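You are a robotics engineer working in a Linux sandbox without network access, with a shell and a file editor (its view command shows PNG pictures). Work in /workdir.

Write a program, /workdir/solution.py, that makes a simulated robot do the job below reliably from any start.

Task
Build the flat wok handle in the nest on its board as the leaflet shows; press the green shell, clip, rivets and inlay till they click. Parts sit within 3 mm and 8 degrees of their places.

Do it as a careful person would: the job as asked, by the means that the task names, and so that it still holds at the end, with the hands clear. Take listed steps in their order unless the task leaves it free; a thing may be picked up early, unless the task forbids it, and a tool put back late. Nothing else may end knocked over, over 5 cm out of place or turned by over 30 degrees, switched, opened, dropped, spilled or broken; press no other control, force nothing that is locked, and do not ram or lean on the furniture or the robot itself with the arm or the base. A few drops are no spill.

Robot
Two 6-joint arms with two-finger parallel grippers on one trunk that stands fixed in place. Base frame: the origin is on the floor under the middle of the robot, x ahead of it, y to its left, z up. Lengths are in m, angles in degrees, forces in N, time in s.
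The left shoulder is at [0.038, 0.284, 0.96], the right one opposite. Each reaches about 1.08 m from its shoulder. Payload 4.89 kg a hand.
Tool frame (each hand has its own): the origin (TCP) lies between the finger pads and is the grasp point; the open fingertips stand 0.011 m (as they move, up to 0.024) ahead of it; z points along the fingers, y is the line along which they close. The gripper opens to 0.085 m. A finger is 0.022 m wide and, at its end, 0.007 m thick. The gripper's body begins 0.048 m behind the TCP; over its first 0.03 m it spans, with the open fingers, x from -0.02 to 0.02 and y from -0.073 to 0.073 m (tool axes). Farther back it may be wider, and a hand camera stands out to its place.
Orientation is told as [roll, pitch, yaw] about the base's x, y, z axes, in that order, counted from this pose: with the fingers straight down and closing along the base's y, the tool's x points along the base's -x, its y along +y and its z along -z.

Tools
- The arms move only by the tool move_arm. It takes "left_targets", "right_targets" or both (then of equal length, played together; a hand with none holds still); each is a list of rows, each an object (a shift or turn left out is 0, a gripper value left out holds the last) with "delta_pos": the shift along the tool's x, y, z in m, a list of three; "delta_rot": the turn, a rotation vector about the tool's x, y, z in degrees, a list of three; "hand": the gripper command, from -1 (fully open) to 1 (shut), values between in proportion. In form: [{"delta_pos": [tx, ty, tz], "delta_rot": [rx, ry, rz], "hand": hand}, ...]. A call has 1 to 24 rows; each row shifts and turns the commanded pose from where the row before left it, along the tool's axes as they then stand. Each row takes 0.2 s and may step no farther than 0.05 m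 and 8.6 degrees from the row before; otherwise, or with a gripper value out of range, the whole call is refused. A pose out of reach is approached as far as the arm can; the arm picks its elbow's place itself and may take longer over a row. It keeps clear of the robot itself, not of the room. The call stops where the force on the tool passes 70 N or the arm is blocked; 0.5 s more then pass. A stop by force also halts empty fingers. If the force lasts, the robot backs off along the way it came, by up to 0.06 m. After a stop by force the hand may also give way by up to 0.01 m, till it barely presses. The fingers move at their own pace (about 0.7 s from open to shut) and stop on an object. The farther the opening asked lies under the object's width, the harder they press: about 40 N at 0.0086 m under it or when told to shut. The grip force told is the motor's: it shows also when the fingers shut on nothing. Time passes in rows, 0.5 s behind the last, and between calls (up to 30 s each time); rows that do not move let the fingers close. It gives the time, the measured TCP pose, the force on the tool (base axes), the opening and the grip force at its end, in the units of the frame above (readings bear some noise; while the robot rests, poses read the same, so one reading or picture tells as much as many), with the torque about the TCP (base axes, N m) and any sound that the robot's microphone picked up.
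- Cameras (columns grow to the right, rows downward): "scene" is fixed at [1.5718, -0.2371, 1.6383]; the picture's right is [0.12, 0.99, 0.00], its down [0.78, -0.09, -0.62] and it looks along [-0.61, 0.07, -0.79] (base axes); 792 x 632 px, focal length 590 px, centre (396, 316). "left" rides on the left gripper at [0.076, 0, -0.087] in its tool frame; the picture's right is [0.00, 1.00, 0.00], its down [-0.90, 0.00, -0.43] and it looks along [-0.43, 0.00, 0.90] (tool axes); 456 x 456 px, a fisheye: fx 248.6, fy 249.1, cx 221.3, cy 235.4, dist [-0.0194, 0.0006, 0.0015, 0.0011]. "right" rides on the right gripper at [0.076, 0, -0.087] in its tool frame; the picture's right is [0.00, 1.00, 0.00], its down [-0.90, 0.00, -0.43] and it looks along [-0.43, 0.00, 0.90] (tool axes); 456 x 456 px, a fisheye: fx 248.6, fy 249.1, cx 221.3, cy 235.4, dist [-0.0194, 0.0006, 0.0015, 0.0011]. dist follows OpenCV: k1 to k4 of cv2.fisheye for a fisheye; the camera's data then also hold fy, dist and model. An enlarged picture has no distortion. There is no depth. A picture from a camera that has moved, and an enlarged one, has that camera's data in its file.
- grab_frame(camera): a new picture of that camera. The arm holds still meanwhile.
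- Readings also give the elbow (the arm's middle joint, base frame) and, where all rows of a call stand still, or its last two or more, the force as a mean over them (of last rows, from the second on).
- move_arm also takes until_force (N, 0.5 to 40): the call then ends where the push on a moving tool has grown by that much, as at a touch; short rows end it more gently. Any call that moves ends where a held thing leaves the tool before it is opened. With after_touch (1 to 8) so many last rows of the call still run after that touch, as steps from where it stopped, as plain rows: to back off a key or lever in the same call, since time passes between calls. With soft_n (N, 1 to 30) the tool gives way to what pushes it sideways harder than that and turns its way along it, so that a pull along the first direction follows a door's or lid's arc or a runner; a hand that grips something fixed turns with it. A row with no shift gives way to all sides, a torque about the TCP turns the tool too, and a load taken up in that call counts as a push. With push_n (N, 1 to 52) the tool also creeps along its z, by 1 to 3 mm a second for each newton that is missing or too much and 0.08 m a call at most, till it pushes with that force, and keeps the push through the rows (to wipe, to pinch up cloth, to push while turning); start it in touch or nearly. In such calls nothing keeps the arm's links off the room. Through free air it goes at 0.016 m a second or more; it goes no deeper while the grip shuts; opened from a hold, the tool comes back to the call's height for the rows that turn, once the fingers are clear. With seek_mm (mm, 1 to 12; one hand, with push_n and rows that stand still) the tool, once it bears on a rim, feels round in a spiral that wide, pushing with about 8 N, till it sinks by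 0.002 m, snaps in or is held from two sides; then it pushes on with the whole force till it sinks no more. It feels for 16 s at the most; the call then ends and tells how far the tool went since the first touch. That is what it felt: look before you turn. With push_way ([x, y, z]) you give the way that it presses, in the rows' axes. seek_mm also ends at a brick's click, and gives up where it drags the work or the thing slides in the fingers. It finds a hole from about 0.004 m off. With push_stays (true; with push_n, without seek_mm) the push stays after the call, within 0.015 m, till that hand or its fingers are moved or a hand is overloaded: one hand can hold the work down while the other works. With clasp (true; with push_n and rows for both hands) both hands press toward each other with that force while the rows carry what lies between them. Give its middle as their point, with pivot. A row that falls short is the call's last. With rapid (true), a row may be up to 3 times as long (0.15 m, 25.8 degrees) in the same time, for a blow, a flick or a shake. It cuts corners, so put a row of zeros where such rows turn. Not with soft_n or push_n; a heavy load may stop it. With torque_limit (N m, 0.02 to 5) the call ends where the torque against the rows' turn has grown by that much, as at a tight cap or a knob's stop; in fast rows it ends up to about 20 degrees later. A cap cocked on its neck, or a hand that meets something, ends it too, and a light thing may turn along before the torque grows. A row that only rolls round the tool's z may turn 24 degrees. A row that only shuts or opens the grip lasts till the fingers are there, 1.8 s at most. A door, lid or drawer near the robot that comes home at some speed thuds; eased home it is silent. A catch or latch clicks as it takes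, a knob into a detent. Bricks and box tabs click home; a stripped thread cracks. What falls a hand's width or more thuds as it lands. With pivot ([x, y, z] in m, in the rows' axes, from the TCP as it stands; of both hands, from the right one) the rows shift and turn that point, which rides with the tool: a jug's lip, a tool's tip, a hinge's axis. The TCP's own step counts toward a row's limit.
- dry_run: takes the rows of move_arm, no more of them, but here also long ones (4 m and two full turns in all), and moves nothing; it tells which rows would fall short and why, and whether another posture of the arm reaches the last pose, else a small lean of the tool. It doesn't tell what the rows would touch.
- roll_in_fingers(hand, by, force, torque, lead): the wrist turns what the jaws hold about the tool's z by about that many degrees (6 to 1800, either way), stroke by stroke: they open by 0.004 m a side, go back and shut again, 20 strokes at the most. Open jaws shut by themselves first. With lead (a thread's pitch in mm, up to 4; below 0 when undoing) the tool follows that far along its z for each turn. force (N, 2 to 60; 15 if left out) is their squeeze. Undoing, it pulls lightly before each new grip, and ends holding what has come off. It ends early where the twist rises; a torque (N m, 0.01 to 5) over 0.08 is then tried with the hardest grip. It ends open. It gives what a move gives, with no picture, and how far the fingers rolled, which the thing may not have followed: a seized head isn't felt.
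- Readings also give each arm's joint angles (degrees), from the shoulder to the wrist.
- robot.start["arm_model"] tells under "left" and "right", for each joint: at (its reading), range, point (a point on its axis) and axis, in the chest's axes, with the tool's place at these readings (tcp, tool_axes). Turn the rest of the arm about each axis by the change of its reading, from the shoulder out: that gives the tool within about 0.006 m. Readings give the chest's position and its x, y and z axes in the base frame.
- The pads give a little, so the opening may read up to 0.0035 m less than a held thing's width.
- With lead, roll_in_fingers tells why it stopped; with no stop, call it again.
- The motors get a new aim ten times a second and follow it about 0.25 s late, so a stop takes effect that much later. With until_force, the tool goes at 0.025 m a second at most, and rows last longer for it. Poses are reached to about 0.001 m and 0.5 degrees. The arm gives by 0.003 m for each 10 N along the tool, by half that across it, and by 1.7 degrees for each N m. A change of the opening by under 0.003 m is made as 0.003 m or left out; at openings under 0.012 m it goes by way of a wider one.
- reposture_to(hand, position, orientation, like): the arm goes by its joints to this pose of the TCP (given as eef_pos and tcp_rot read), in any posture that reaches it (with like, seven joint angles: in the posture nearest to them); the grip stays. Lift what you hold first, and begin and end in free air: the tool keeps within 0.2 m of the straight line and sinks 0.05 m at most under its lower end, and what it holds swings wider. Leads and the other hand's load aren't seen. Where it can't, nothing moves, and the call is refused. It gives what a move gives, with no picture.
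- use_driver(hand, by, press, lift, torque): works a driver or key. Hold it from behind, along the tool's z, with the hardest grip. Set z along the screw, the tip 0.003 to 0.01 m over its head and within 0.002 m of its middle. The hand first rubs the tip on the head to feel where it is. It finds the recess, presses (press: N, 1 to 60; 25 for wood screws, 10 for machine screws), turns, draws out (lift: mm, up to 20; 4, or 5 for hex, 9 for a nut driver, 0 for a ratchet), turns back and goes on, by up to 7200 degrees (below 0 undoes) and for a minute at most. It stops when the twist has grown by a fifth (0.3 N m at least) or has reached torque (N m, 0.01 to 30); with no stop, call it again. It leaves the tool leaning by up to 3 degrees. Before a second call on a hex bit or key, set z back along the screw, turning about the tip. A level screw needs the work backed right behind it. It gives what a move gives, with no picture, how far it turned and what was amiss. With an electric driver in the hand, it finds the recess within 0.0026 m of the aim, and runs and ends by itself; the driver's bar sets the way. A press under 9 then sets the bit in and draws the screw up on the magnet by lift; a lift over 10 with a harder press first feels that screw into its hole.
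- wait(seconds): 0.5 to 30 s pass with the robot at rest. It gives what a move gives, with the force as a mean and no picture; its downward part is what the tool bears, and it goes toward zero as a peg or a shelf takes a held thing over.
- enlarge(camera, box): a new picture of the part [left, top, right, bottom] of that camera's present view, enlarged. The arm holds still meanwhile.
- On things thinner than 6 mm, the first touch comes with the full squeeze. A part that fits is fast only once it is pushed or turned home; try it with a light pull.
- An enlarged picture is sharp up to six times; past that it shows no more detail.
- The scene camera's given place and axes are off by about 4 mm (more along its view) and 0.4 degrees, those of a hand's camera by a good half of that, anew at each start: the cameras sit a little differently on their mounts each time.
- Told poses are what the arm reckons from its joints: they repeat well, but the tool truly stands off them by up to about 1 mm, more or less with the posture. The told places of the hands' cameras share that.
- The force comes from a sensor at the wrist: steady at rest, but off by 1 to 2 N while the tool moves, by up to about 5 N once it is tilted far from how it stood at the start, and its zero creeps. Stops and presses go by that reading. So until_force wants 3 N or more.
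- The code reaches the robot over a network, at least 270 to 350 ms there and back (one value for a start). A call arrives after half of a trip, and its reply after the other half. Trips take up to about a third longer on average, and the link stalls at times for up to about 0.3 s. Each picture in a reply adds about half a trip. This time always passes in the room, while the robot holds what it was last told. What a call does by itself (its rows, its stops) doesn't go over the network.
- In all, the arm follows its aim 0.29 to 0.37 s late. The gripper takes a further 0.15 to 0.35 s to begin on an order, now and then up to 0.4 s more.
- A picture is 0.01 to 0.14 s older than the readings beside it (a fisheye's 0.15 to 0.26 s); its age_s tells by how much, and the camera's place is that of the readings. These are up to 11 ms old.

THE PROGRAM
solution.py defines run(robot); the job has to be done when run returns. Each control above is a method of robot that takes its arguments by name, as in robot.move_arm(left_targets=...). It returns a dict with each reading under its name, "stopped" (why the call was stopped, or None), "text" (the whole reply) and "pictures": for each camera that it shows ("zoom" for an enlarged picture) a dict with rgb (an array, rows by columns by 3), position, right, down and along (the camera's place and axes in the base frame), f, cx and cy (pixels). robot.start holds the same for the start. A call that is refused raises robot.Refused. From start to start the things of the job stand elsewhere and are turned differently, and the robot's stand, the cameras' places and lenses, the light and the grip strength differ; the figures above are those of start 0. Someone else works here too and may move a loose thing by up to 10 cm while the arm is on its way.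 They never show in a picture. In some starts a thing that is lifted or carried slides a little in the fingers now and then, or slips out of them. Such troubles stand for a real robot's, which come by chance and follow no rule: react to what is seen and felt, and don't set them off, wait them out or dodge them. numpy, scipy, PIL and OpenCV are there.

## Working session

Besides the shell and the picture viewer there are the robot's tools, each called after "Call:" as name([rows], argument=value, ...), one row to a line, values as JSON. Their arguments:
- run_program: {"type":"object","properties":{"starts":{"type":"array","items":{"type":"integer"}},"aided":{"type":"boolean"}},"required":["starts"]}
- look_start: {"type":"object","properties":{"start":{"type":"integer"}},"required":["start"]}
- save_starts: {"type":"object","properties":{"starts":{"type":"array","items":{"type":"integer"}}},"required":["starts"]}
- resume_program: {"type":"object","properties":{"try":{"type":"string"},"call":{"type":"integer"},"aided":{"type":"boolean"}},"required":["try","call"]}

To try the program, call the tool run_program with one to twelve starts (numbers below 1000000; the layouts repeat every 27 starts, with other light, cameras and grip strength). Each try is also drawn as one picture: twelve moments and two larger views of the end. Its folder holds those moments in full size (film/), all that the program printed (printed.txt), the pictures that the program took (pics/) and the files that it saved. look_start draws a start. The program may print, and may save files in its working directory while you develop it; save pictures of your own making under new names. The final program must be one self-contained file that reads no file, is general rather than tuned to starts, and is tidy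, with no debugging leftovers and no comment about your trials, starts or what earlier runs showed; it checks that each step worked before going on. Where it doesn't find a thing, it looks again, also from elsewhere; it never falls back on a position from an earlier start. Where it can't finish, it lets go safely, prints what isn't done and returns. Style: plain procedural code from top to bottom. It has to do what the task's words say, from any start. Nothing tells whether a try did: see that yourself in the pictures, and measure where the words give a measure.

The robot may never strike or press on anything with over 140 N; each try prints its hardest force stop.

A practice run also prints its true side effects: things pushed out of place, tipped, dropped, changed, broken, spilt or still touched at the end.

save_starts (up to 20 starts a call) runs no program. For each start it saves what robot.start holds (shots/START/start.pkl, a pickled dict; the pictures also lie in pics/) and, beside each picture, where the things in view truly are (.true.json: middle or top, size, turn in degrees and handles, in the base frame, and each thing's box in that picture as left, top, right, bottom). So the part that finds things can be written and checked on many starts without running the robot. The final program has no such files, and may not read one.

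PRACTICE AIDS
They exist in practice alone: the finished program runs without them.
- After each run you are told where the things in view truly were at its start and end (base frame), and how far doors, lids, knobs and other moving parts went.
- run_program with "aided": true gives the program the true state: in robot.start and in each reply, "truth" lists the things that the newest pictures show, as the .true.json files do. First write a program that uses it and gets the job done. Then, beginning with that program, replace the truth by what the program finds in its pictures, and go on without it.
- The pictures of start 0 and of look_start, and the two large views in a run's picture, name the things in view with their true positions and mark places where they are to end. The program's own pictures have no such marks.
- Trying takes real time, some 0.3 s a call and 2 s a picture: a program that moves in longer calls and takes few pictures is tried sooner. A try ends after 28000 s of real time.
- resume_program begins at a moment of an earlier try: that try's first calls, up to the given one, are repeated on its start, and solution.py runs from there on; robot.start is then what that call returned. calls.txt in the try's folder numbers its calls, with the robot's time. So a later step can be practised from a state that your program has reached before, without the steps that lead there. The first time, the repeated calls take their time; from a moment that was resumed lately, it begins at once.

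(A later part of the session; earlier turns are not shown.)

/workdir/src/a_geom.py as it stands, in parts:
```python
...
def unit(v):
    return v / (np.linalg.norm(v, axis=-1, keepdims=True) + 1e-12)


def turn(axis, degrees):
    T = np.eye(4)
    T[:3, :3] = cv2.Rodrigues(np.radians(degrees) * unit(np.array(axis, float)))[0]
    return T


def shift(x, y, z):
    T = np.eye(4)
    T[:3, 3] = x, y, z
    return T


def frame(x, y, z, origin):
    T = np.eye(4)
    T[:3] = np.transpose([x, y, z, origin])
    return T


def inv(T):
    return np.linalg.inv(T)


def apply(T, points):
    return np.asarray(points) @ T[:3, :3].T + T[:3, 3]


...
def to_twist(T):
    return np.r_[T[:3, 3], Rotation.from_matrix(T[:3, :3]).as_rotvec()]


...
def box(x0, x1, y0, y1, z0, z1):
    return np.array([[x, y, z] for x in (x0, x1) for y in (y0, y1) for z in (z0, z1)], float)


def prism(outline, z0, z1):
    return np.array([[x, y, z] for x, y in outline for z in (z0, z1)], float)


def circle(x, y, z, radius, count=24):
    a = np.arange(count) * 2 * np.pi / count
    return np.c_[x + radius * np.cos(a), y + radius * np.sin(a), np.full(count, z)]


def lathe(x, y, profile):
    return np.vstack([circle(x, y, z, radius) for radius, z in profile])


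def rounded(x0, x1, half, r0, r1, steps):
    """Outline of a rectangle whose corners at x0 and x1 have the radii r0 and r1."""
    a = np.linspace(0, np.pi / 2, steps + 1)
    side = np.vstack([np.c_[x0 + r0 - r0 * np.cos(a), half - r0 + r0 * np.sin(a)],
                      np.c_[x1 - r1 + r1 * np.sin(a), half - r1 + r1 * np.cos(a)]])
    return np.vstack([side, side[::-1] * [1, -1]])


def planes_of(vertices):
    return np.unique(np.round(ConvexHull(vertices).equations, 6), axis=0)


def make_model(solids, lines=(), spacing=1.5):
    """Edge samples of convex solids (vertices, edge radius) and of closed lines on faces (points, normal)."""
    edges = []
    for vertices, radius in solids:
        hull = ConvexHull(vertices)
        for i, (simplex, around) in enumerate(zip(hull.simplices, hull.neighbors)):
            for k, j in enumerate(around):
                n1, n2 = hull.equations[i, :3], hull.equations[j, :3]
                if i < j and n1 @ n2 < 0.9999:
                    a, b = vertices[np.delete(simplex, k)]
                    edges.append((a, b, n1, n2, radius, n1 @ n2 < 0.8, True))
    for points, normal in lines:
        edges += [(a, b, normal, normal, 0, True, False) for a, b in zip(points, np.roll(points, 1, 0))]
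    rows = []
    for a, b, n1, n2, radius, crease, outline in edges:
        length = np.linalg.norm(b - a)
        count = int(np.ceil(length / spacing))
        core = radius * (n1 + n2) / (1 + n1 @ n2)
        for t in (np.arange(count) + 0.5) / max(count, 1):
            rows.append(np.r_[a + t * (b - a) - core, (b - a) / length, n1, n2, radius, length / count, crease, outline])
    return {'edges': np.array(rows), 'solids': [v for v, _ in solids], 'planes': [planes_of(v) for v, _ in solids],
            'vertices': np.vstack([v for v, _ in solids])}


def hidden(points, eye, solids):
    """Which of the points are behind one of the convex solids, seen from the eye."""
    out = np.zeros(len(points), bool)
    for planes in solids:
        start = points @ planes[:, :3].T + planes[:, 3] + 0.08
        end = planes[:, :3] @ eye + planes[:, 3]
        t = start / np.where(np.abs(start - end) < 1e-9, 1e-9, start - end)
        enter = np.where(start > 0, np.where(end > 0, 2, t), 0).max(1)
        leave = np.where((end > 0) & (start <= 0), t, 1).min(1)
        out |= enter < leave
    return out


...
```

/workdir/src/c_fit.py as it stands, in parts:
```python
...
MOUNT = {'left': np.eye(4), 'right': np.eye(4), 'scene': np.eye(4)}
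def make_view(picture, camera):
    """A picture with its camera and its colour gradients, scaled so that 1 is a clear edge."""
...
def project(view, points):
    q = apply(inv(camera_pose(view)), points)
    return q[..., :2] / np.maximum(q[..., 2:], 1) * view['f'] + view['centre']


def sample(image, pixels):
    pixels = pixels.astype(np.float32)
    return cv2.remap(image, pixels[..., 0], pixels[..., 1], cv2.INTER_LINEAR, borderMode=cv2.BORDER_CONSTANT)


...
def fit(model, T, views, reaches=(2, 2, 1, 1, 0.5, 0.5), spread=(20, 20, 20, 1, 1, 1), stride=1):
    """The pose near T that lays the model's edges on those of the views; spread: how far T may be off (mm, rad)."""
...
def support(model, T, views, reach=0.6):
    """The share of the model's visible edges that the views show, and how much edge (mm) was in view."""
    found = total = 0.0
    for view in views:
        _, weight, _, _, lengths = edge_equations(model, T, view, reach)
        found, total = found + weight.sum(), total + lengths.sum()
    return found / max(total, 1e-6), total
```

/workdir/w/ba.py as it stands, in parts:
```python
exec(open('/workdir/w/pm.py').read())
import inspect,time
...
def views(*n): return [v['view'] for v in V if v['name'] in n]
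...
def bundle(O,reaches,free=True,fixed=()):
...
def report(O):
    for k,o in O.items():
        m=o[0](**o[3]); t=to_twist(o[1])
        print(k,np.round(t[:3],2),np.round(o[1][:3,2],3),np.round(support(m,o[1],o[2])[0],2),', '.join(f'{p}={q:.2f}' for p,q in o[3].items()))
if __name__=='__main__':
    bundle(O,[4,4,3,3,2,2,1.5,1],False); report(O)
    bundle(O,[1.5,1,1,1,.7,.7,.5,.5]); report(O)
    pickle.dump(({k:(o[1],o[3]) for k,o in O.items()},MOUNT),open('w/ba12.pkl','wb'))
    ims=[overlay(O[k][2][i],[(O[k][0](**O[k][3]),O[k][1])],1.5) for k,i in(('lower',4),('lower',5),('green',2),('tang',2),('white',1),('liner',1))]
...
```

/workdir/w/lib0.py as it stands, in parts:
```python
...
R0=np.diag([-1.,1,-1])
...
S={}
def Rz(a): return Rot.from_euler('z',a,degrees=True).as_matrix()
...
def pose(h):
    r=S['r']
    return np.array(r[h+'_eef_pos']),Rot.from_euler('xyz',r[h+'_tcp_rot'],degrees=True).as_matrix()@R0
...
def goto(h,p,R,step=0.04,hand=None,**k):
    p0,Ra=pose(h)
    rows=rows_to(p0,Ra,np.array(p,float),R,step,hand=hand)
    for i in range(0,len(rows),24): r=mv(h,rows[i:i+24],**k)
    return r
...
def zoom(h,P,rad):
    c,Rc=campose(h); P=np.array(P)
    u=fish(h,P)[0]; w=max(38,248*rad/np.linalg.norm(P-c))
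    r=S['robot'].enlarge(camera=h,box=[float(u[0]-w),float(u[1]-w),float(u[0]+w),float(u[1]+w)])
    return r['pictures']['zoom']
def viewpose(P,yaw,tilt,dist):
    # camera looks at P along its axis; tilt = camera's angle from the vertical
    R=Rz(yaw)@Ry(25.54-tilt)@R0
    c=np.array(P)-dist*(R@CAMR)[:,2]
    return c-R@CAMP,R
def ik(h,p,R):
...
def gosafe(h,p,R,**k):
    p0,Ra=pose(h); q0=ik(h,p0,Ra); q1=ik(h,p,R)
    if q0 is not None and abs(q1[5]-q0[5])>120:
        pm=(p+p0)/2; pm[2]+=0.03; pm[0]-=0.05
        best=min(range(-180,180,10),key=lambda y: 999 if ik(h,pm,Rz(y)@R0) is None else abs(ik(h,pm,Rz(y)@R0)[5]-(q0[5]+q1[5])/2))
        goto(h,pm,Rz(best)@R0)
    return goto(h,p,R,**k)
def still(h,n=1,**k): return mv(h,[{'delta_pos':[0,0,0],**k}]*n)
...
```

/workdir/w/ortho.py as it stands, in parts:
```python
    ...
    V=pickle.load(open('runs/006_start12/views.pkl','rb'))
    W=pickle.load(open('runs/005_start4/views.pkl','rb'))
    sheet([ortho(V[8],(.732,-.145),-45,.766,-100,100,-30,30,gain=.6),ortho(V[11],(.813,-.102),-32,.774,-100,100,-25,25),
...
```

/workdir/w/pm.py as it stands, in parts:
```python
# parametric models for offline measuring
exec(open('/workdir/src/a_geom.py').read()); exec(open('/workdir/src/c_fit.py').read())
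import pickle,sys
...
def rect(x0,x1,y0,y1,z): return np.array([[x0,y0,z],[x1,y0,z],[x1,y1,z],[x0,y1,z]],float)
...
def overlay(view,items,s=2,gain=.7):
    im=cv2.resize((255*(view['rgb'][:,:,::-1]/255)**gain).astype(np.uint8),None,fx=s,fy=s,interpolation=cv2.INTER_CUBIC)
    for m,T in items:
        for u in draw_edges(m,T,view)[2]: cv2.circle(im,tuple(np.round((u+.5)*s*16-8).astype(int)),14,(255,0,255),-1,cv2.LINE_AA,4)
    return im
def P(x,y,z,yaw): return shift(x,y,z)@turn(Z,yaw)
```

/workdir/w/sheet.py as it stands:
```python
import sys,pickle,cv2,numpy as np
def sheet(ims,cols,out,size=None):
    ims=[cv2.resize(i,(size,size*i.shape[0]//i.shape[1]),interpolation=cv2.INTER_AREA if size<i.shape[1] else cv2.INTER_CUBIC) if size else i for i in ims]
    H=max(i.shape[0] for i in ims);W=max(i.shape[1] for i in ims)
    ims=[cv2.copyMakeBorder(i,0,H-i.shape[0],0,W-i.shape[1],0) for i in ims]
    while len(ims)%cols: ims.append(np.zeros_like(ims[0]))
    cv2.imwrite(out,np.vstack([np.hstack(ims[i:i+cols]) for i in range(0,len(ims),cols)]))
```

View /workdir/w/a.png

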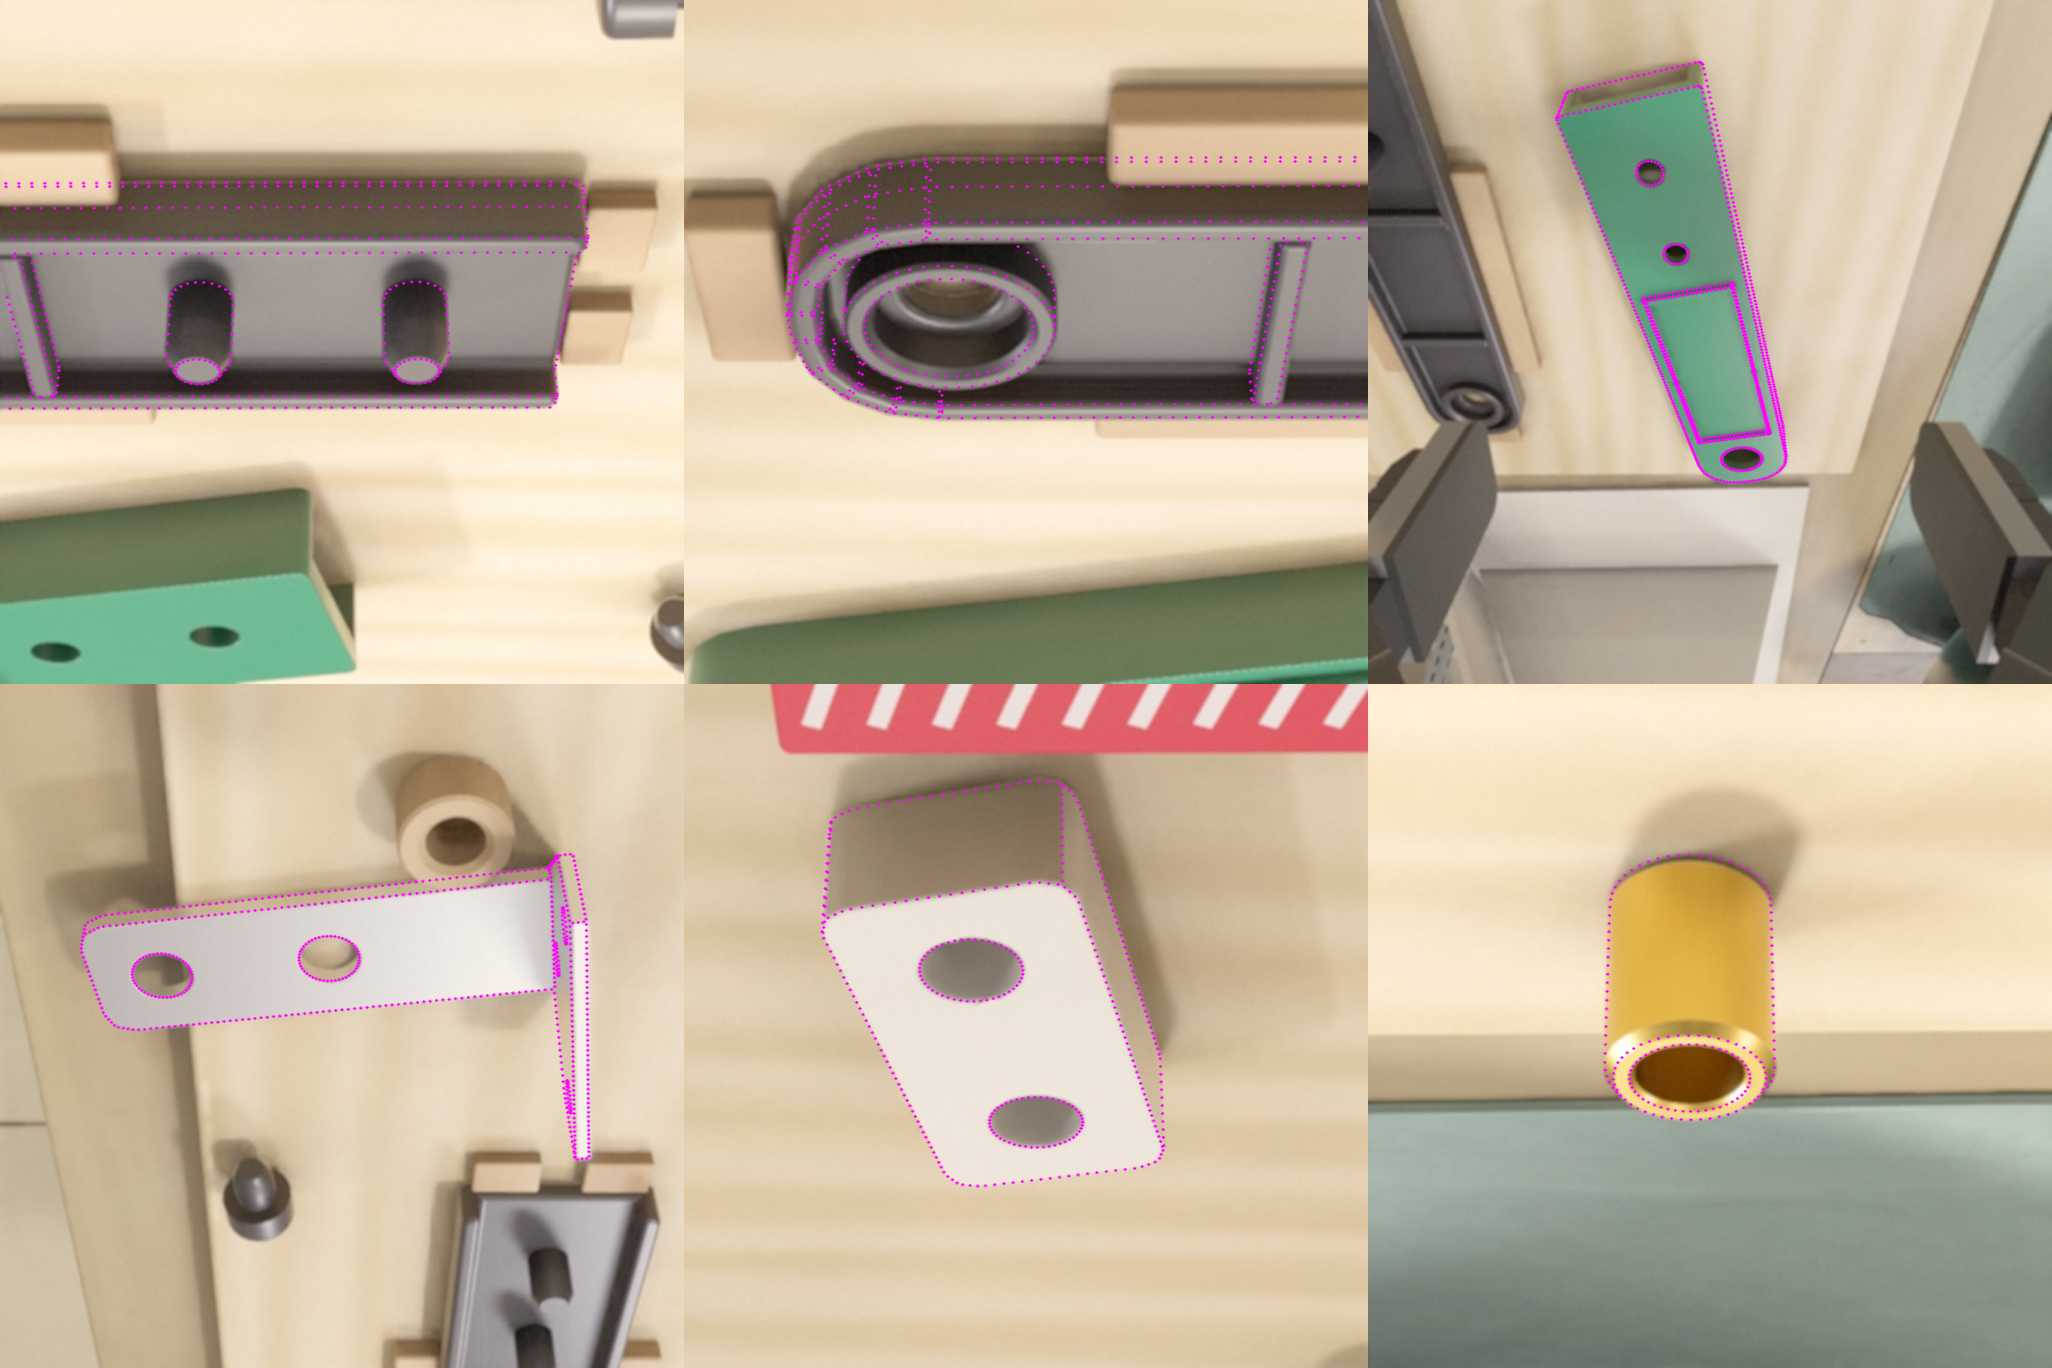

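```bash
cd /workdir; df -h . | tail -1; cat w/lib0.py > solution.py; cat >> solution.py <<'E'
def run(robot):
    S['robot']=robot; S['r']=robot.start
    out=[]
    def snap(h,P,rad,n):
        z=zoom(h,P,rad); z['name']=n; z['tcp']=pose('right'); z['width']=S['r']['right_width']; z['hand']=h; out.append(z)
    goto('right',[0.62,-0.17,1.0],R0)
    p,R=viewpose([0.62,-0.17,1.04],-90,75,0.36)
    print(ik('left',p,R))
    goto('left',p,R); still('left')
    snap('left',[0.62,-0.17,1.08],0.16,'side')
    snap('left',[0.62,-0.17,1.03],0.07,'side')
    goto('right',[0.62,-0.17,1.0],Rz(90)@R0); still('right')
    for g in(-1,0.3,1):
        still('right',4,hand=g)
        snap('left',[0.62,-0.17,1.03],0.08,'front')
    snap('left',[0.62,-0.17,1.08],0.16,'front')
    still('right',4,hand=-1)
    goto('left',[0.4,0.5,1.1],R0)
    for p,yaw in (([0.55,0.15,1.15],45),([0.7,0.0,1.15],45),([0.8,-0.15,1.15],45),([0.72,-0.3,1.1],0)):
        gosafe('right',np.array(p),Rz(yaw)@R0); still('right')
        z=robot.enlarge(camera='right',box=[50,20,400,370])['pictures']['zoom']; z['name']='room'; out.append(z)
    pickle.dump(out,open('views.pkl','wb'))
E
```

```text
/dev/vda        252G  1.6G   80G   2% /
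```

Call:
run_program(starts=[12])

```text
start 12: the program ran to its end; ended at 45 s after 28 calls; force stops 0; side effects: none; picture: runs/007_start12/film.png
truly, at the start (base frame, m): bracket tang middle [0.603, -0.076, 0.772], turned -127.0 degrees; white heat block middle [0.554, 0.076, 0.765], turned -122.0 degrees; balance block middle [0.514, 0.161, 0.766], turned -67.0 degrees; brass hole liner middle [0.594, 0.181, 0.769], turned -172.0 degrees; green upper shell middle [0.813, -0.102, 0.767], turned -32.0 degrees; steel neck clip middle [0.447, 0.03, 0.76], turned -135.0 degrees; black push rivet middle [0.634, -0.119, 0.765], turned -42.0 degrees; black push rivet middle [0.706, -0.002, 0.765], turned 55.0 degrees; red grip inlay middle [0.502, 0.049, 0.771], turned -45.0 degrees; speckled wok middle [0.805, 0.308, 0.794], turned -29.0 degrees; nut middle [0.706, 0.343, 0.753], turned -58.0 degrees; screwdriver middle [0.788, 0.332, 0.773], turned 51.0 degrees; handle parts board middle [0.675, -0.025, 0.759], turned -45.0 degrees; wok handle middle [0.602, 0.447, 0.759], turned -39.0 degrees; patterned rag middle [0.886, 0.147, 0.752], its own corners [[0.848, 0.09, 0.755], [0.827, 0.12, 0.753], [0.922, 0.202, 0.753], [0.943, 0.172, 0.755]], 41% lying open; flat handle leaflet middle [1.018, -0.365, 0.883], turned -44.0 degrees
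truly, at the end (base frame, m): bracket tang middle [0.603, -0.076, 0.772], turned -127.0 degrees; white heat block middle [0.554, 0.076, 0.765], turned -122.0 degrees; balance block middle [0.514, 0.161, 0.766], turned -67.0 degrees; brass hole liner middle [0.594, 0.181, 0.769], turned -172.0 degrees; green upper shell middle [0.813, -0.102, 0.767], turned -32.0 degrees; steel neck clip middle [0.447, 0.03, 0.76], turned -135.0 degrees; black push rivet middle [0.634, -0.119, 0.765], turned -42.0 degrees; black push rivet middle [0.706, -0.002, 0.765], turned 55.0 degrees; red grip inlay middle [0.502, 0.049, 0.771], turned -45.0 degrees; black lower shell middle [0.732, -0.145, 0.766], turned -45.0 degrees; wok handle middle [0.602, 0.447, 0.759], turned -39.0 degrees; ring-handled wok middle [0.565, 0.658, 0.825], turned -23.0 degrees; speckled riveted wok middle [0.581, 0.648, 0.806], turned -21.0 degrees; flat handle leaflet middle [1.018, -0.365, 0.883], turned -44.0 degrees; handle parts board middle [0.675, -0.025, 0.759], turned -45.0 degrees
[  4.73846538  12.51113109  91.19121868 109.21911793  40.76842971
 -82.73237842]
```

```bash
cd /workdir; cat > w/g.py <<'E'
exec(open('/workdir/w/pm.py').read())
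V=pickle.load(open('runs/007_start12/views.pkl','rb'))
def plane(v,T,x0,x1,y0,y1,s,g=10,gain=.55):
    A,B=np.meshgrid(np.arange(x0,x1,1/s),np.arange(y0,y1,1/s))
    im=sample(v['rgb'][:,:,::-1].copy(),project(v,apply(T,np.dstack([A,B,0*A]))))
    im=(255*(im/255.)**gain).astype(np.uint8)
    for x in range(-1000,1000,g):
        if x0<x<x1:
            for y in range(-1000,1000,g):
                if y0<y<y1: cv2.drawMarker(im,(int((x-x0)*s),int((y-y0)*s)),(255,0,255),0,3)
            if x%(2*g)==0: cv2.putText(im,str(x),(int((x-x0)*s)-8,12),0,.4,(0,0,255))
    for y in range(-1000,1000,2*g):
        if y0<y<y1: cv2.putText(im,str(y),(0,int((y-y0)*s)+4),0,.4,(0,0,255))
    return im
if __name__=='__main__':
  ims=[]
  for i in (0,1,2,3,4,5):
    v=V[i]; T=np.eye(4); T[:3,:3]=v['tcp'][1]; T[:3,3]=v['tcp'][0]*1000
    F=T@(frame(X,Z,-Y,[0,0,0]) if v['name']=='side' else frame(Y,Z,X,[0,0,0]))
    ims.append(plane(make_view(v,'left'),F,-150,150,-260,40,2,20) if i in(0,5) else plane(make_view(v,'left'),F,-75,75,-110,40,4))
  sheet(ims,3,'w/a.png')
  B=P(675,-25,750,-45)
  ims=[plane(make_view(v,'right'),B@np.diag([1,-1,-1,1]),-400,600,-400,250,.9,50,1) for v in V[6:]]
  sheet(ims,2,'w/b.png')
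E
python3 w/g.py
```

```text
(no output)
```

View /workdir/w/a.png

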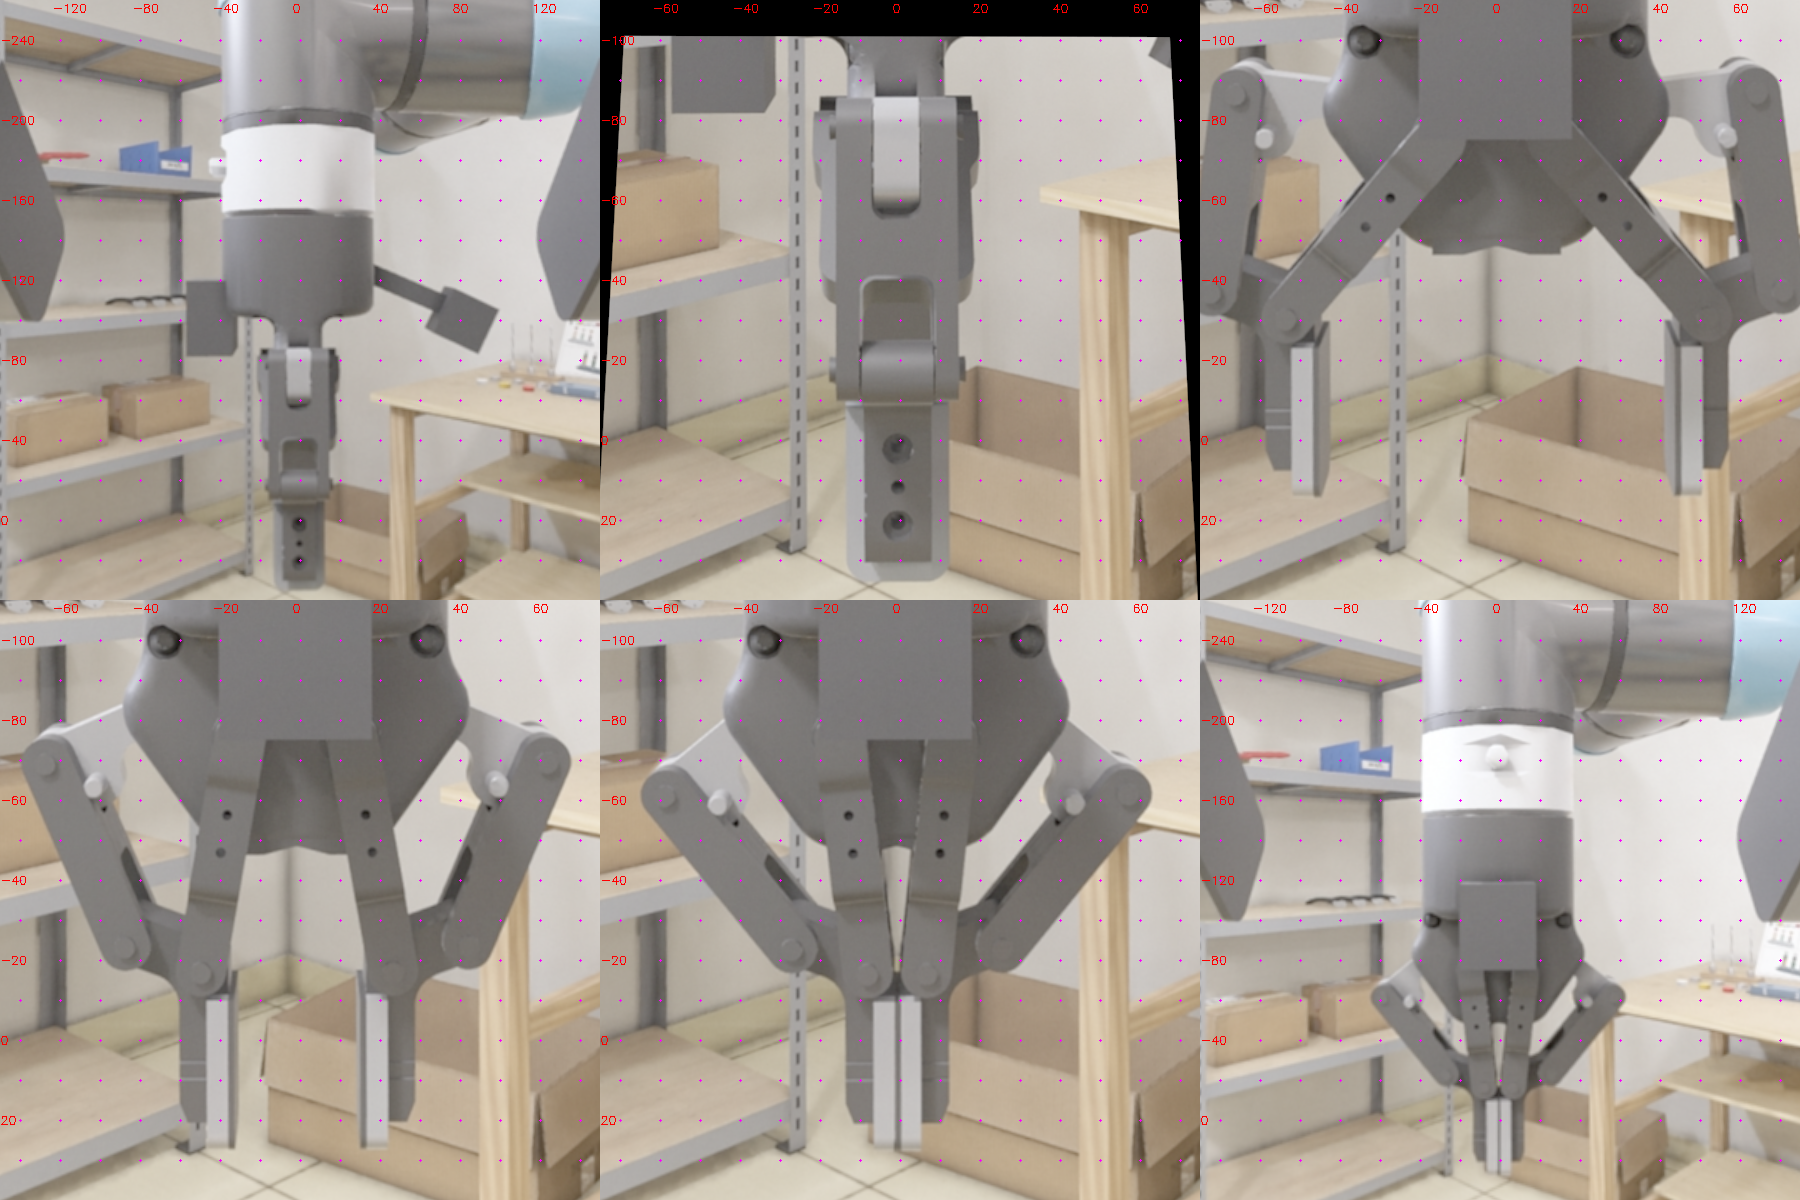

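View /workdir/w/b.png

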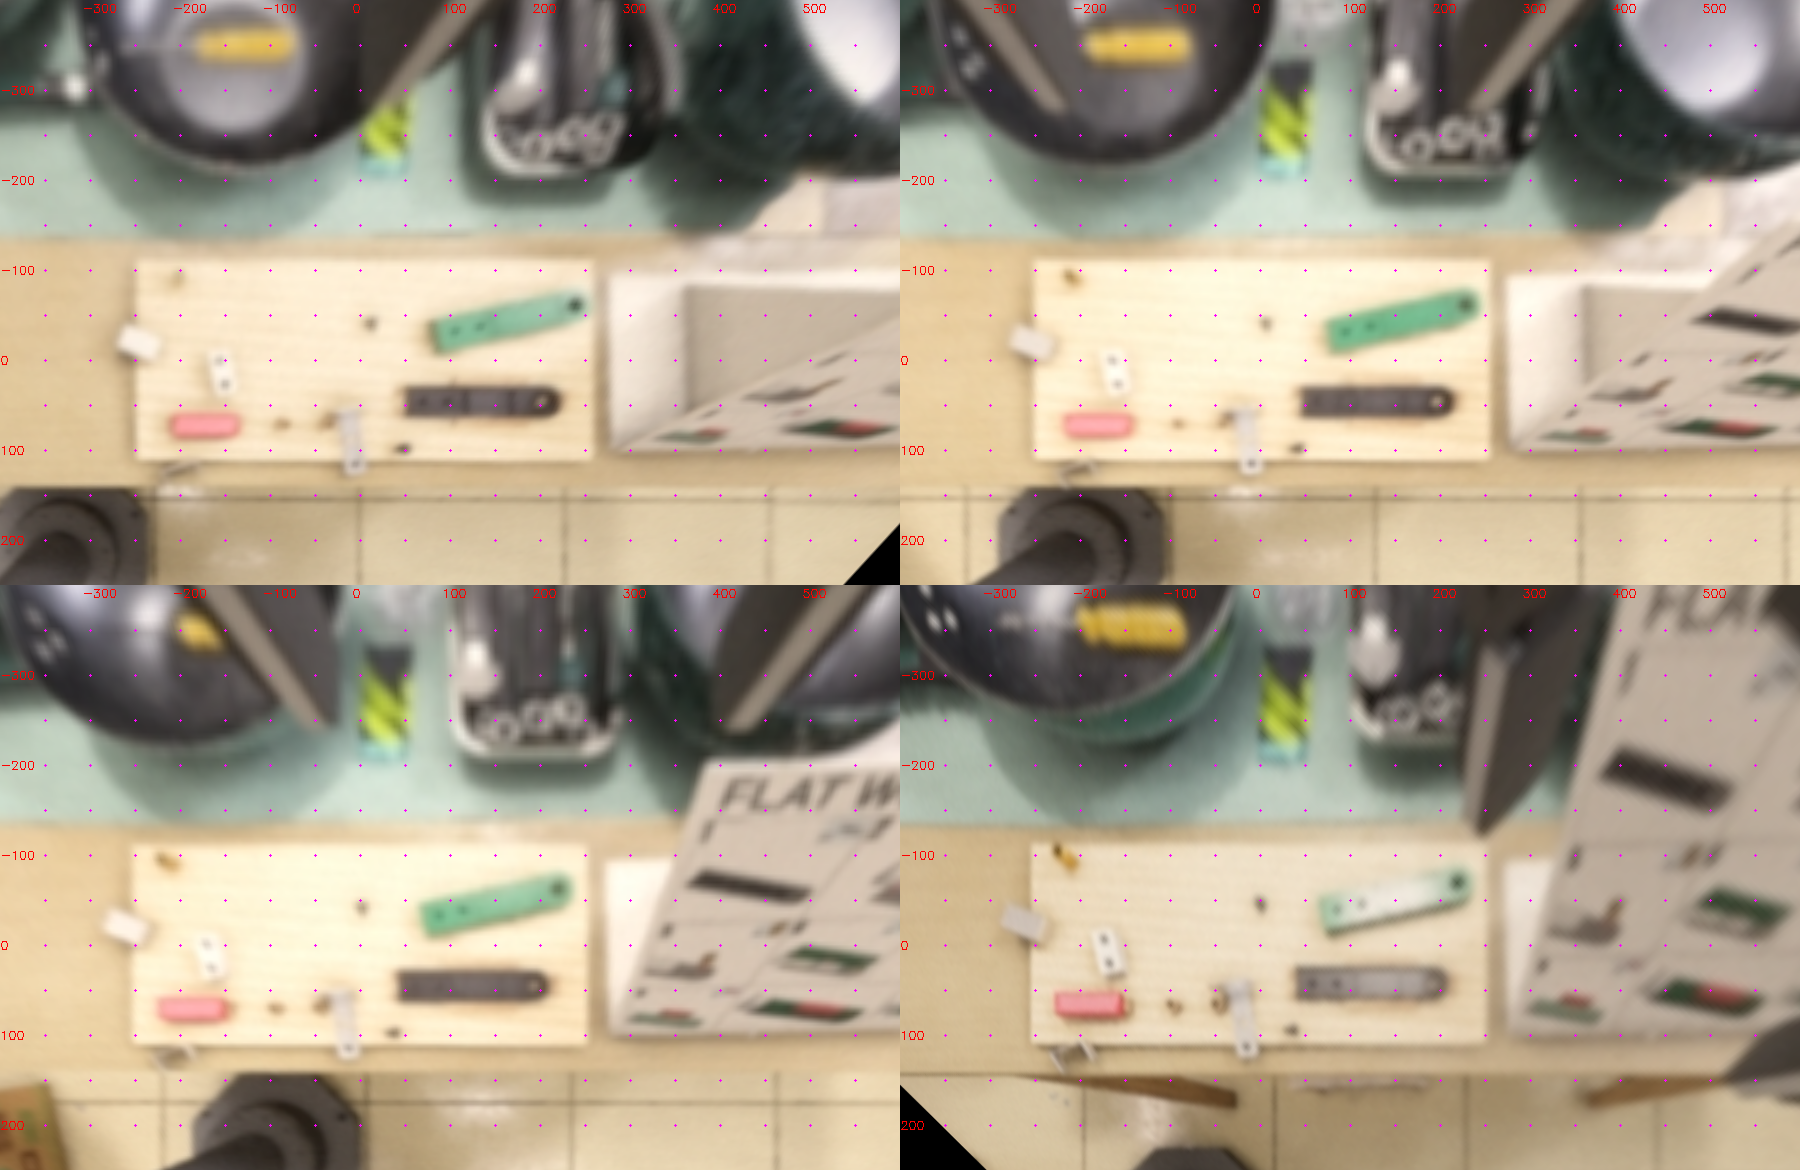

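```bash
cd /workdir; python3 - <<'E'
s=open('src/a_geom.py').read()
a=s.index('def make_model'); b=s.index('def hidden')
s=s[:a]+'''def distance_to(solids, points):
    """How far the points lie outside the nearest of the convex solids (below 0: inside)."""
    return np.min([(points @ planes[:, :3].T + planes[:, 3]).max(-1) for planes in solids], axis=0)


def make_model(solids, lines=(), spacing=1.5, plain=()):
    """Edge samples of convex solids (vertices, edge radius) and of closed lines on faces (points, normal).

    The plain solids take up room and hide edges, but show none of their own.
    """
    edges = []
    for vertices, radius in solids:
        hull = ConvexHull(vertices)
        for i, (simplex, around) in enumerate(zip(hull.simplices, hull.neighbors)):
            for k, j in enumerate(around):
                n1, n2 = hull.equations[i, :3], hull.equations[j, :3]
                if i < j and n1 @ n2 < 0.9999:
                    a, b = vertices[np.delete(simplex, k)]
                    edges.append((a, b, n1, n2, radius, n1 @ n2 < 0.8, True))
    for points, normal in lines:
        edges += [(a, b, normal, normal, 0, True, False) for a, b in zip(points, np.roll(points, 1, 0))]
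    rows, corners = [], []
    for a, b, n1, n2, radius, crease, outline in edges:
        length = np.linalg.norm(b - a)
        count = int(np.ceil(length / spacing))
        core = radius * (n1 + n2) / (1 + n1 @ n2)
        for t in (np.arange(count) + 0.5) / count:
            corners.append(a + t * (b - a))
            rows.append(np.r_[corners[-1] - core, unit(b - a), n1, n2, radius, length / count, crease, outline])
    rows, corners = np.array(rows), np.array(corners)
    bodies = [vertices for vertices, _ in solids] + list(plain)
    planes = [planes_of(vertices) for vertices in bodies]
    n1, n2 = rows[:, 6:9], rows[:, 9:12]
    covered = np.minimum(distance_to(planes, corners + 0.1 * n1 - 0.03 * n2),
                         distance_to(planes, corners + 0.1 * n2 - 0.03 * n1)) < 0
    flush = covered & (distance_to(planes, corners + 0.1 * (n1 + n2)) > 0)
    return {'edges': rows[~flush], 'solids': bodies, 'planes': planes, 'vertices': np.vstack(bodies)}


'''+s[b:]
open('src/a_geom.py','w').write(s)
E
cat >> w/pm.py <<'E'
def lower(L=83,W=18,wi=14.8,h=8,fl=3.5,R=16,p1=-64,p2=-38,pr=3.9,pt=2.6,ph=14,pc=12,r1=-17.3,r2=31.3,rw=1.4,rh=8,cx=66,co=11.2,ci=9,ch=8,rr=1.0):
    out=rounded(-L,L,W,0,R,4); end=out[5:15]; inner=rounded(-L,L-(W-wi),wi,0,R-(W-wi),4)[5:15]
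    sol=[(prism(out,0,fl),0)]
    sol+=[(box(-L,L-R,s*wi,s*W,0,h),rr) for s in(1,-1)]
    sol+=[(prism([end[i],end[i+1],inner[i],inner[i+1]],0,h),rr) for i in range(9)]
    sol+=[(lathe(p,0,[(pr,fl),(pr,pc),(pt,ph)]),0) for p in(p1,p2)]
    sol+=[(box(r-rw,r+rw,-wi,wi,fl,rh),0.4) for r in(r1,r2)]
    sol+=[(lathe(cx,0,[(co,fl),(co,ch)]),0)]
    return make_model(sol,[(circle(cx,0,ch,ci),Z)],plain=[box(-30,50,s*18.6,s*26.6,0,6) for s in(1,-1)]+[box(83.6,91.6,-12,12,0,4)]+[box(-91.6,-83.6,s*4,s*16,0,3) for s in(1,-1)])
def nest(x0=-30,x1=50,y0=18.6,y1=26.6,h=6,e0=83.6,e1=91.6,ew=12,eh=4,n0=-91.6,n1=-83.6,a=4,b=16,nh=3,rr=.8):
    return make_model([(v,rr) for v in [box(x0,x1,s*y0,s*y1,0,h) for s in(1,-1)]+[box(e0,e1,-ew,ew,0,eh)]+[box(n0,n1,s*a,s*b,0,nh) for s in(1,-1)]],plain=[prism(rounded(-83,83,18,0,16,4),0,8)])
def green(L=83,W=18,h=14.5,R=16,p1=-64,p2=-38,pr=3.5,cx=66,cr=8.2,f0=-23.4,f1=49.4,fw=13.4,fh=1.0,rr=0.3,wi=15,th=2.5):
    sol=[(prism(rounded(-L,L,W,1,R,4),h-th,h),rr)]+[(box(-L,L-R,s*wi,s*W,0,h-th),rr) for s in(1,-1)]+[(prism(rounded(L-R,L,W,0,R,4),0,h-th),rr)]
    return make_model(sol,[(circle(p1,0,h,pr),Z),(circle(p2,0,h,pr),Z),(circle(cx,0,h,cr),Z),(rect(f0,f1,-fw,fw,h+fh),Z)])
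def balance(L=22,W=13.5,h=14,c=1.0):
    return make_model([(np.vstack([box(-L,L,c-W,W-c,c-h/2,h/2-c),box(c-L,L-c,-W,W,c-h/2,h/2-c),box(c-L,L-c,c-W,W-c,-h/2,h/2)]),0)],[],1)
def liner(r=7.5,h=19.5,c=1.0,ch=1.0,ri=5.2,b=.3):
    return make_model([(lathe(0,0,[(r-b,-h/2),(r,b-h/2),(r,h/2-ch),(r-c,h/2)]),0)],[(circle(0,0,s*h/2,ri),s*Z) for s in(1,-1)],1)
def cups(d=22.5,r=7.5,h=9,ri=4):
    return make_model([(lathe(x,0,[(r,0),(r,h)]),0) for x in(d,-d)],[(circle(x,0,h-1,ri),Z) for x in(d,-d)],1)
def stand(L=39,W=8,h=9,rr=.8):
    return make_model([(box(-L,L,-W,W,0,h),rr)],plain=[box(-35,35,-12,12,9.2,15)])
E
cat > w/ba2.py <<'E'
exec(open('/workdir/w/ba.py').read().split("if __name__")[0])
def best(fn,T0,vs,cands):
    m=fn(); R=[fit(m,T0@c,vs,(4,3,3,2,2,1,1,.5)) for c in cands]; s=[support(m,T,vs)[0] for T in R]; print(fn.__name__,np.round(max(s),2)); return R[int(np.argmax(s))]
MOUNT.update(pickle.load(open('w/ba12.pkl','rb'))[1])
O['nest']=[nest,P(731.7,-144.6,759,-45),views('shell','posts','ring')]
O['stand']=[stand,P(501.7,49.7,759,-45),views('inlay')]
O['clip']=[clip,best(clip,P(447,30,760,0),views('clip'),[turn(Z,a)@turn(Y,t) for a in range(0,360,15) for t in(73,107)]),views('clip')]
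bundle(O,[1.5,1,1],False); bundle(O,[1.5,1,1,.7,.7,.5,.5]); report(O)
ims=[overlay(O[k][2][i],[(O[k][0](**O[k][3]),O[k][1])],1.2) for k,i in(('balance',1),('clip',2))]
V=pickle.load(open('runs/005_start4/views.pkl','rb'))
for v in V: v['view']=make_view(v,'right')
MOUNT['right']=np.eye(4)
O={'lower':[lower,P(803,-145,759,-45),views('shell','posts','ring')],'tang':[tang,P(750,64,759,-45),views('tang')],
 'white':[white,P(626,-49,765,72),views('white')],'liner':[liner,P(737,135,768.7,0),views('liner')],'inlay':[inlay,P(573,50,771,-45),views('inlay')]}
bundle(O,[4,4,3,3,2,2,1.5,1],False)
O['nest']=[nest,O['lower'][1],views('shell','posts','ring')]
O['green']=[green,P(877,-70,759,-45),views('green')[:0]+views('shell')[:2]+views('green')[:1]]
O['cups']=[cups,P(746,-24.5,759,-45)@shift(-67,-70,0),views('cups','white')]
O['cups'][1]=best(cups,O['cups'][1],O['cups'][2],[shift(x,0,0) for x in range(-20,20,4)])
O['clip']=[clip,best(clip,P(588,99,764,0),views('clip'),[turn(Z,a)@turn(Y,90) for a in range(0,360,15)]),views('clip')]
O['rivet']=[rivet,best(rivet,P(699,107,765,0),views('rivet'),[turn(Z,a)@turn(Y,90) for a in range(0,360,30)]),views('rivet')]
bundle(O,[1.5,1,1,.7,.7,.5,.5,.3]); report(O)
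print(to_twist(inv(O['lower'][1])@O['cups'][1]),to_twist(inv(O['lower'][1])@O['inlay'][1]))
ims+=[overlay(O[k][2][i],[(O[k][0](**O[k][3]),O[k][1])],1.2) for k,i in(('rivet',2),('clip',1),('cups',1),('green',0))]
sheet(ims,3,'w/a.png')
E
export OMP_NUM_THREADS=1 OPENBLAS_NUM_THREADS=1; time python3 w/ba2.py | grep -v '^[0-9]'
```

```text
clip 0.68
lower [ 731.77 -144.61  759.32] [0.004 0.004 1.   ] 0.62 L=82.87, W=17.97, wi=14.72, h=8.41, fl=3.90, R=15.53, p1=-64.13, p2=-38.11, pr=3.87, pt=2.64, ph=14.24, pc=12.32, r1=-17.28, r2=31.24, rw=1.45, rh=8.39, cx=66.02, co=11.18, ci=8.51, ch=8.05, rr=1.00
green [ 812.87 -101.45  758.63] [-0.    -0.002  1.   ] 0.71 L=82.93, W=17.80, h=14.68, R=15.18, p1=-63.92, p2=-37.94, pr=3.46, cx=66.16, cr=8.11, f0=-24.11, f1=49.07, fw=13.66, fh=1.53, rr=0.30, wi=16.13, th=0.73
tang [602.6  -75.76 759.36] [ 0.001 -0.001  1.   ] 0.75 x1=36.52, xi=-34.48, xo=-36.53, W=11.01, t=2.64, R=4.09, h1=-0.53, h2=25.51, hr=4.64, fw=23.41, fh=26.79, fk=13.00, fb=10.99, fy=17.02, fz=19.91, fz2=7.87, fr=2.50
white [554.11  76.54 765.2 ] [ 0.003 -0.001  1.   ] 0.88 L=23.99, W=11.52, h=11.66, R=3.10, p=13.00, pr=4.67, rr=0.30
balance [513.91 160.56 765.93] [0.007 0.006 1.   ] 0.64 L=21.32, W=12.76, h=13.03, c=0.23
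liner [593.69 181.17 769.19] [ 0.003 -0.003  1.   ] 0.84 r=7.63, h=19.06, c=0.78, ch=1.05, ri=5.40, b=0.20
inlay [501.66  49.76 771.21] [0.005 0.004 1.   ] 0.81 L=34.94, W=11.93, h=6.13, rr=0.80, pitch=4.90, sw=0.96, sl=8.59, sk=2.89, x0=0.08
nest [ 731.65 -144.76  759.08] [-0.004  0.     1.   ] 0.53 x0=-30.14, x1=50.00, y0=19.00, y1=27.69, h=4.94, e0=83.48, e1=92.93, ew=12.00, eh=4.56, n0=-91.78, n1=-83.32, a=3.81, b=16.11, nh=3.50, rr=0.80
stand [500.88  50.75 758.94] [0.002 0.02  1.   ] 0.49 L=38.56, W=7.93, h=9.11, rr=0.80
clip [446.58  29.85 760.06] [0.392 0.873 0.291] 0.77 W=20.40, t=2.05, h=21.82, d=4.96, rr=0.50, tb=1.85
cups 0.38
clip 0.77
rivet 0.72
lower [ 802.79 -144.88  759.19] [0.006 0.009 1.   ] 0.64 L=83.08, W=18.16, wi=14.96, h=8.87, fl=3.99, R=15.52, p1=-63.95, p2=-38.00, pr=3.92, pt=2.49, ph=14.54, pc=12.58, r1=-17.18, r2=31.54, rw=1.23, rh=8.47, cx=66.11, co=11.08, ci=8.88, ch=8.69, rr=1.00
tang [750.    63.19 759.57] [-0.003  0.     1.   ] 0.81 x1=36.38, xi=-34.43, xo=-36.52, W=10.90, t=2.81, R=4.21, h1=-0.49, h2=25.53, hr=4.73, fw=23.50, fh=26.82, fk=13.00, fb=10.92, fy=17.07, fz=19.96, fz2=7.95, fr=2.51
white [625.9  -48.79 765.4 ] [0.012 0.001 1.   ] 0.79 L=24.01, W=11.51, h=11.76, R=3.04, p=13.02, pr=4.70, rr=0.30
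liner [737.54 135.   769.4 ] [-0.001 -0.001  1.   ] 0.91 r=7.70, h=19.22, c=0.95, ch=1.05, ri=5.46, b=0.60
inlay [572.74  49.36 771.48] [0.006 0.009 1.   ] 0.88 L=34.95, W=11.99, h=5.89, rr=0.80, pitch=4.90, sw=0.84, sl=8.49, sk=2.86, x0=0.08
nest [ 802.7  -144.69  759.44] [-0.003  0.003  1.   ] 0.59 x0=-29.78, x1=50.18, y0=19.27, y1=27.81, h=4.76, e0=84.21, e1=93.46, ew=11.78, eh=4.34, n0=-91.46, n1=-83.11, a=4.03, b=16.02, nh=3.35, rr=0.80
green [877.19 -70.52 758.41] [-0.001  0.005  1.   ] 0.75 L=83.04, W=18.00, h=14.64, R=15.12, p1=-64.03, p2=-37.97, pr=3.78, cx=66.22, cr=8.34, f0=-23.52, f1=49.29, fw=13.62, fh=1.65, rr=0.30, wi=15.00, th=2.39
cups [649.52 -27.85 759.32] [0.02  0.064 0.998] 0.53 d=23.44, r=7.85, h=9.59, ri=4.00
clip [587.61  98.17 764.3 ] [ 0.161  0.987 -0.018] 0.85 W=20.32, t=1.92, h=21.73, d=4.95, rr=0.50, tb=1.80
rivet [698.85 105.99 765.79] [-0.74  -0.668 -0.079] 0.79 r=6.04, h=6.63, c=0.92, ch=0.75, s=3.34, l=8.07, tc=1.23, th=1.67
[-1.91163072e+02 -2.54037325e+01  2.04050031e-01 -4.88784786e-02
 -2.91095596e-02 -2.49156652e-03] [-3.00020743e+02 -2.51108226e+01  1.25570811e+01  1.51357605e-06
 -2.05396704e-04 -1.07324806e-03]
real	1m50.169s
user	1m45.588s
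sys	0m4.442s
```

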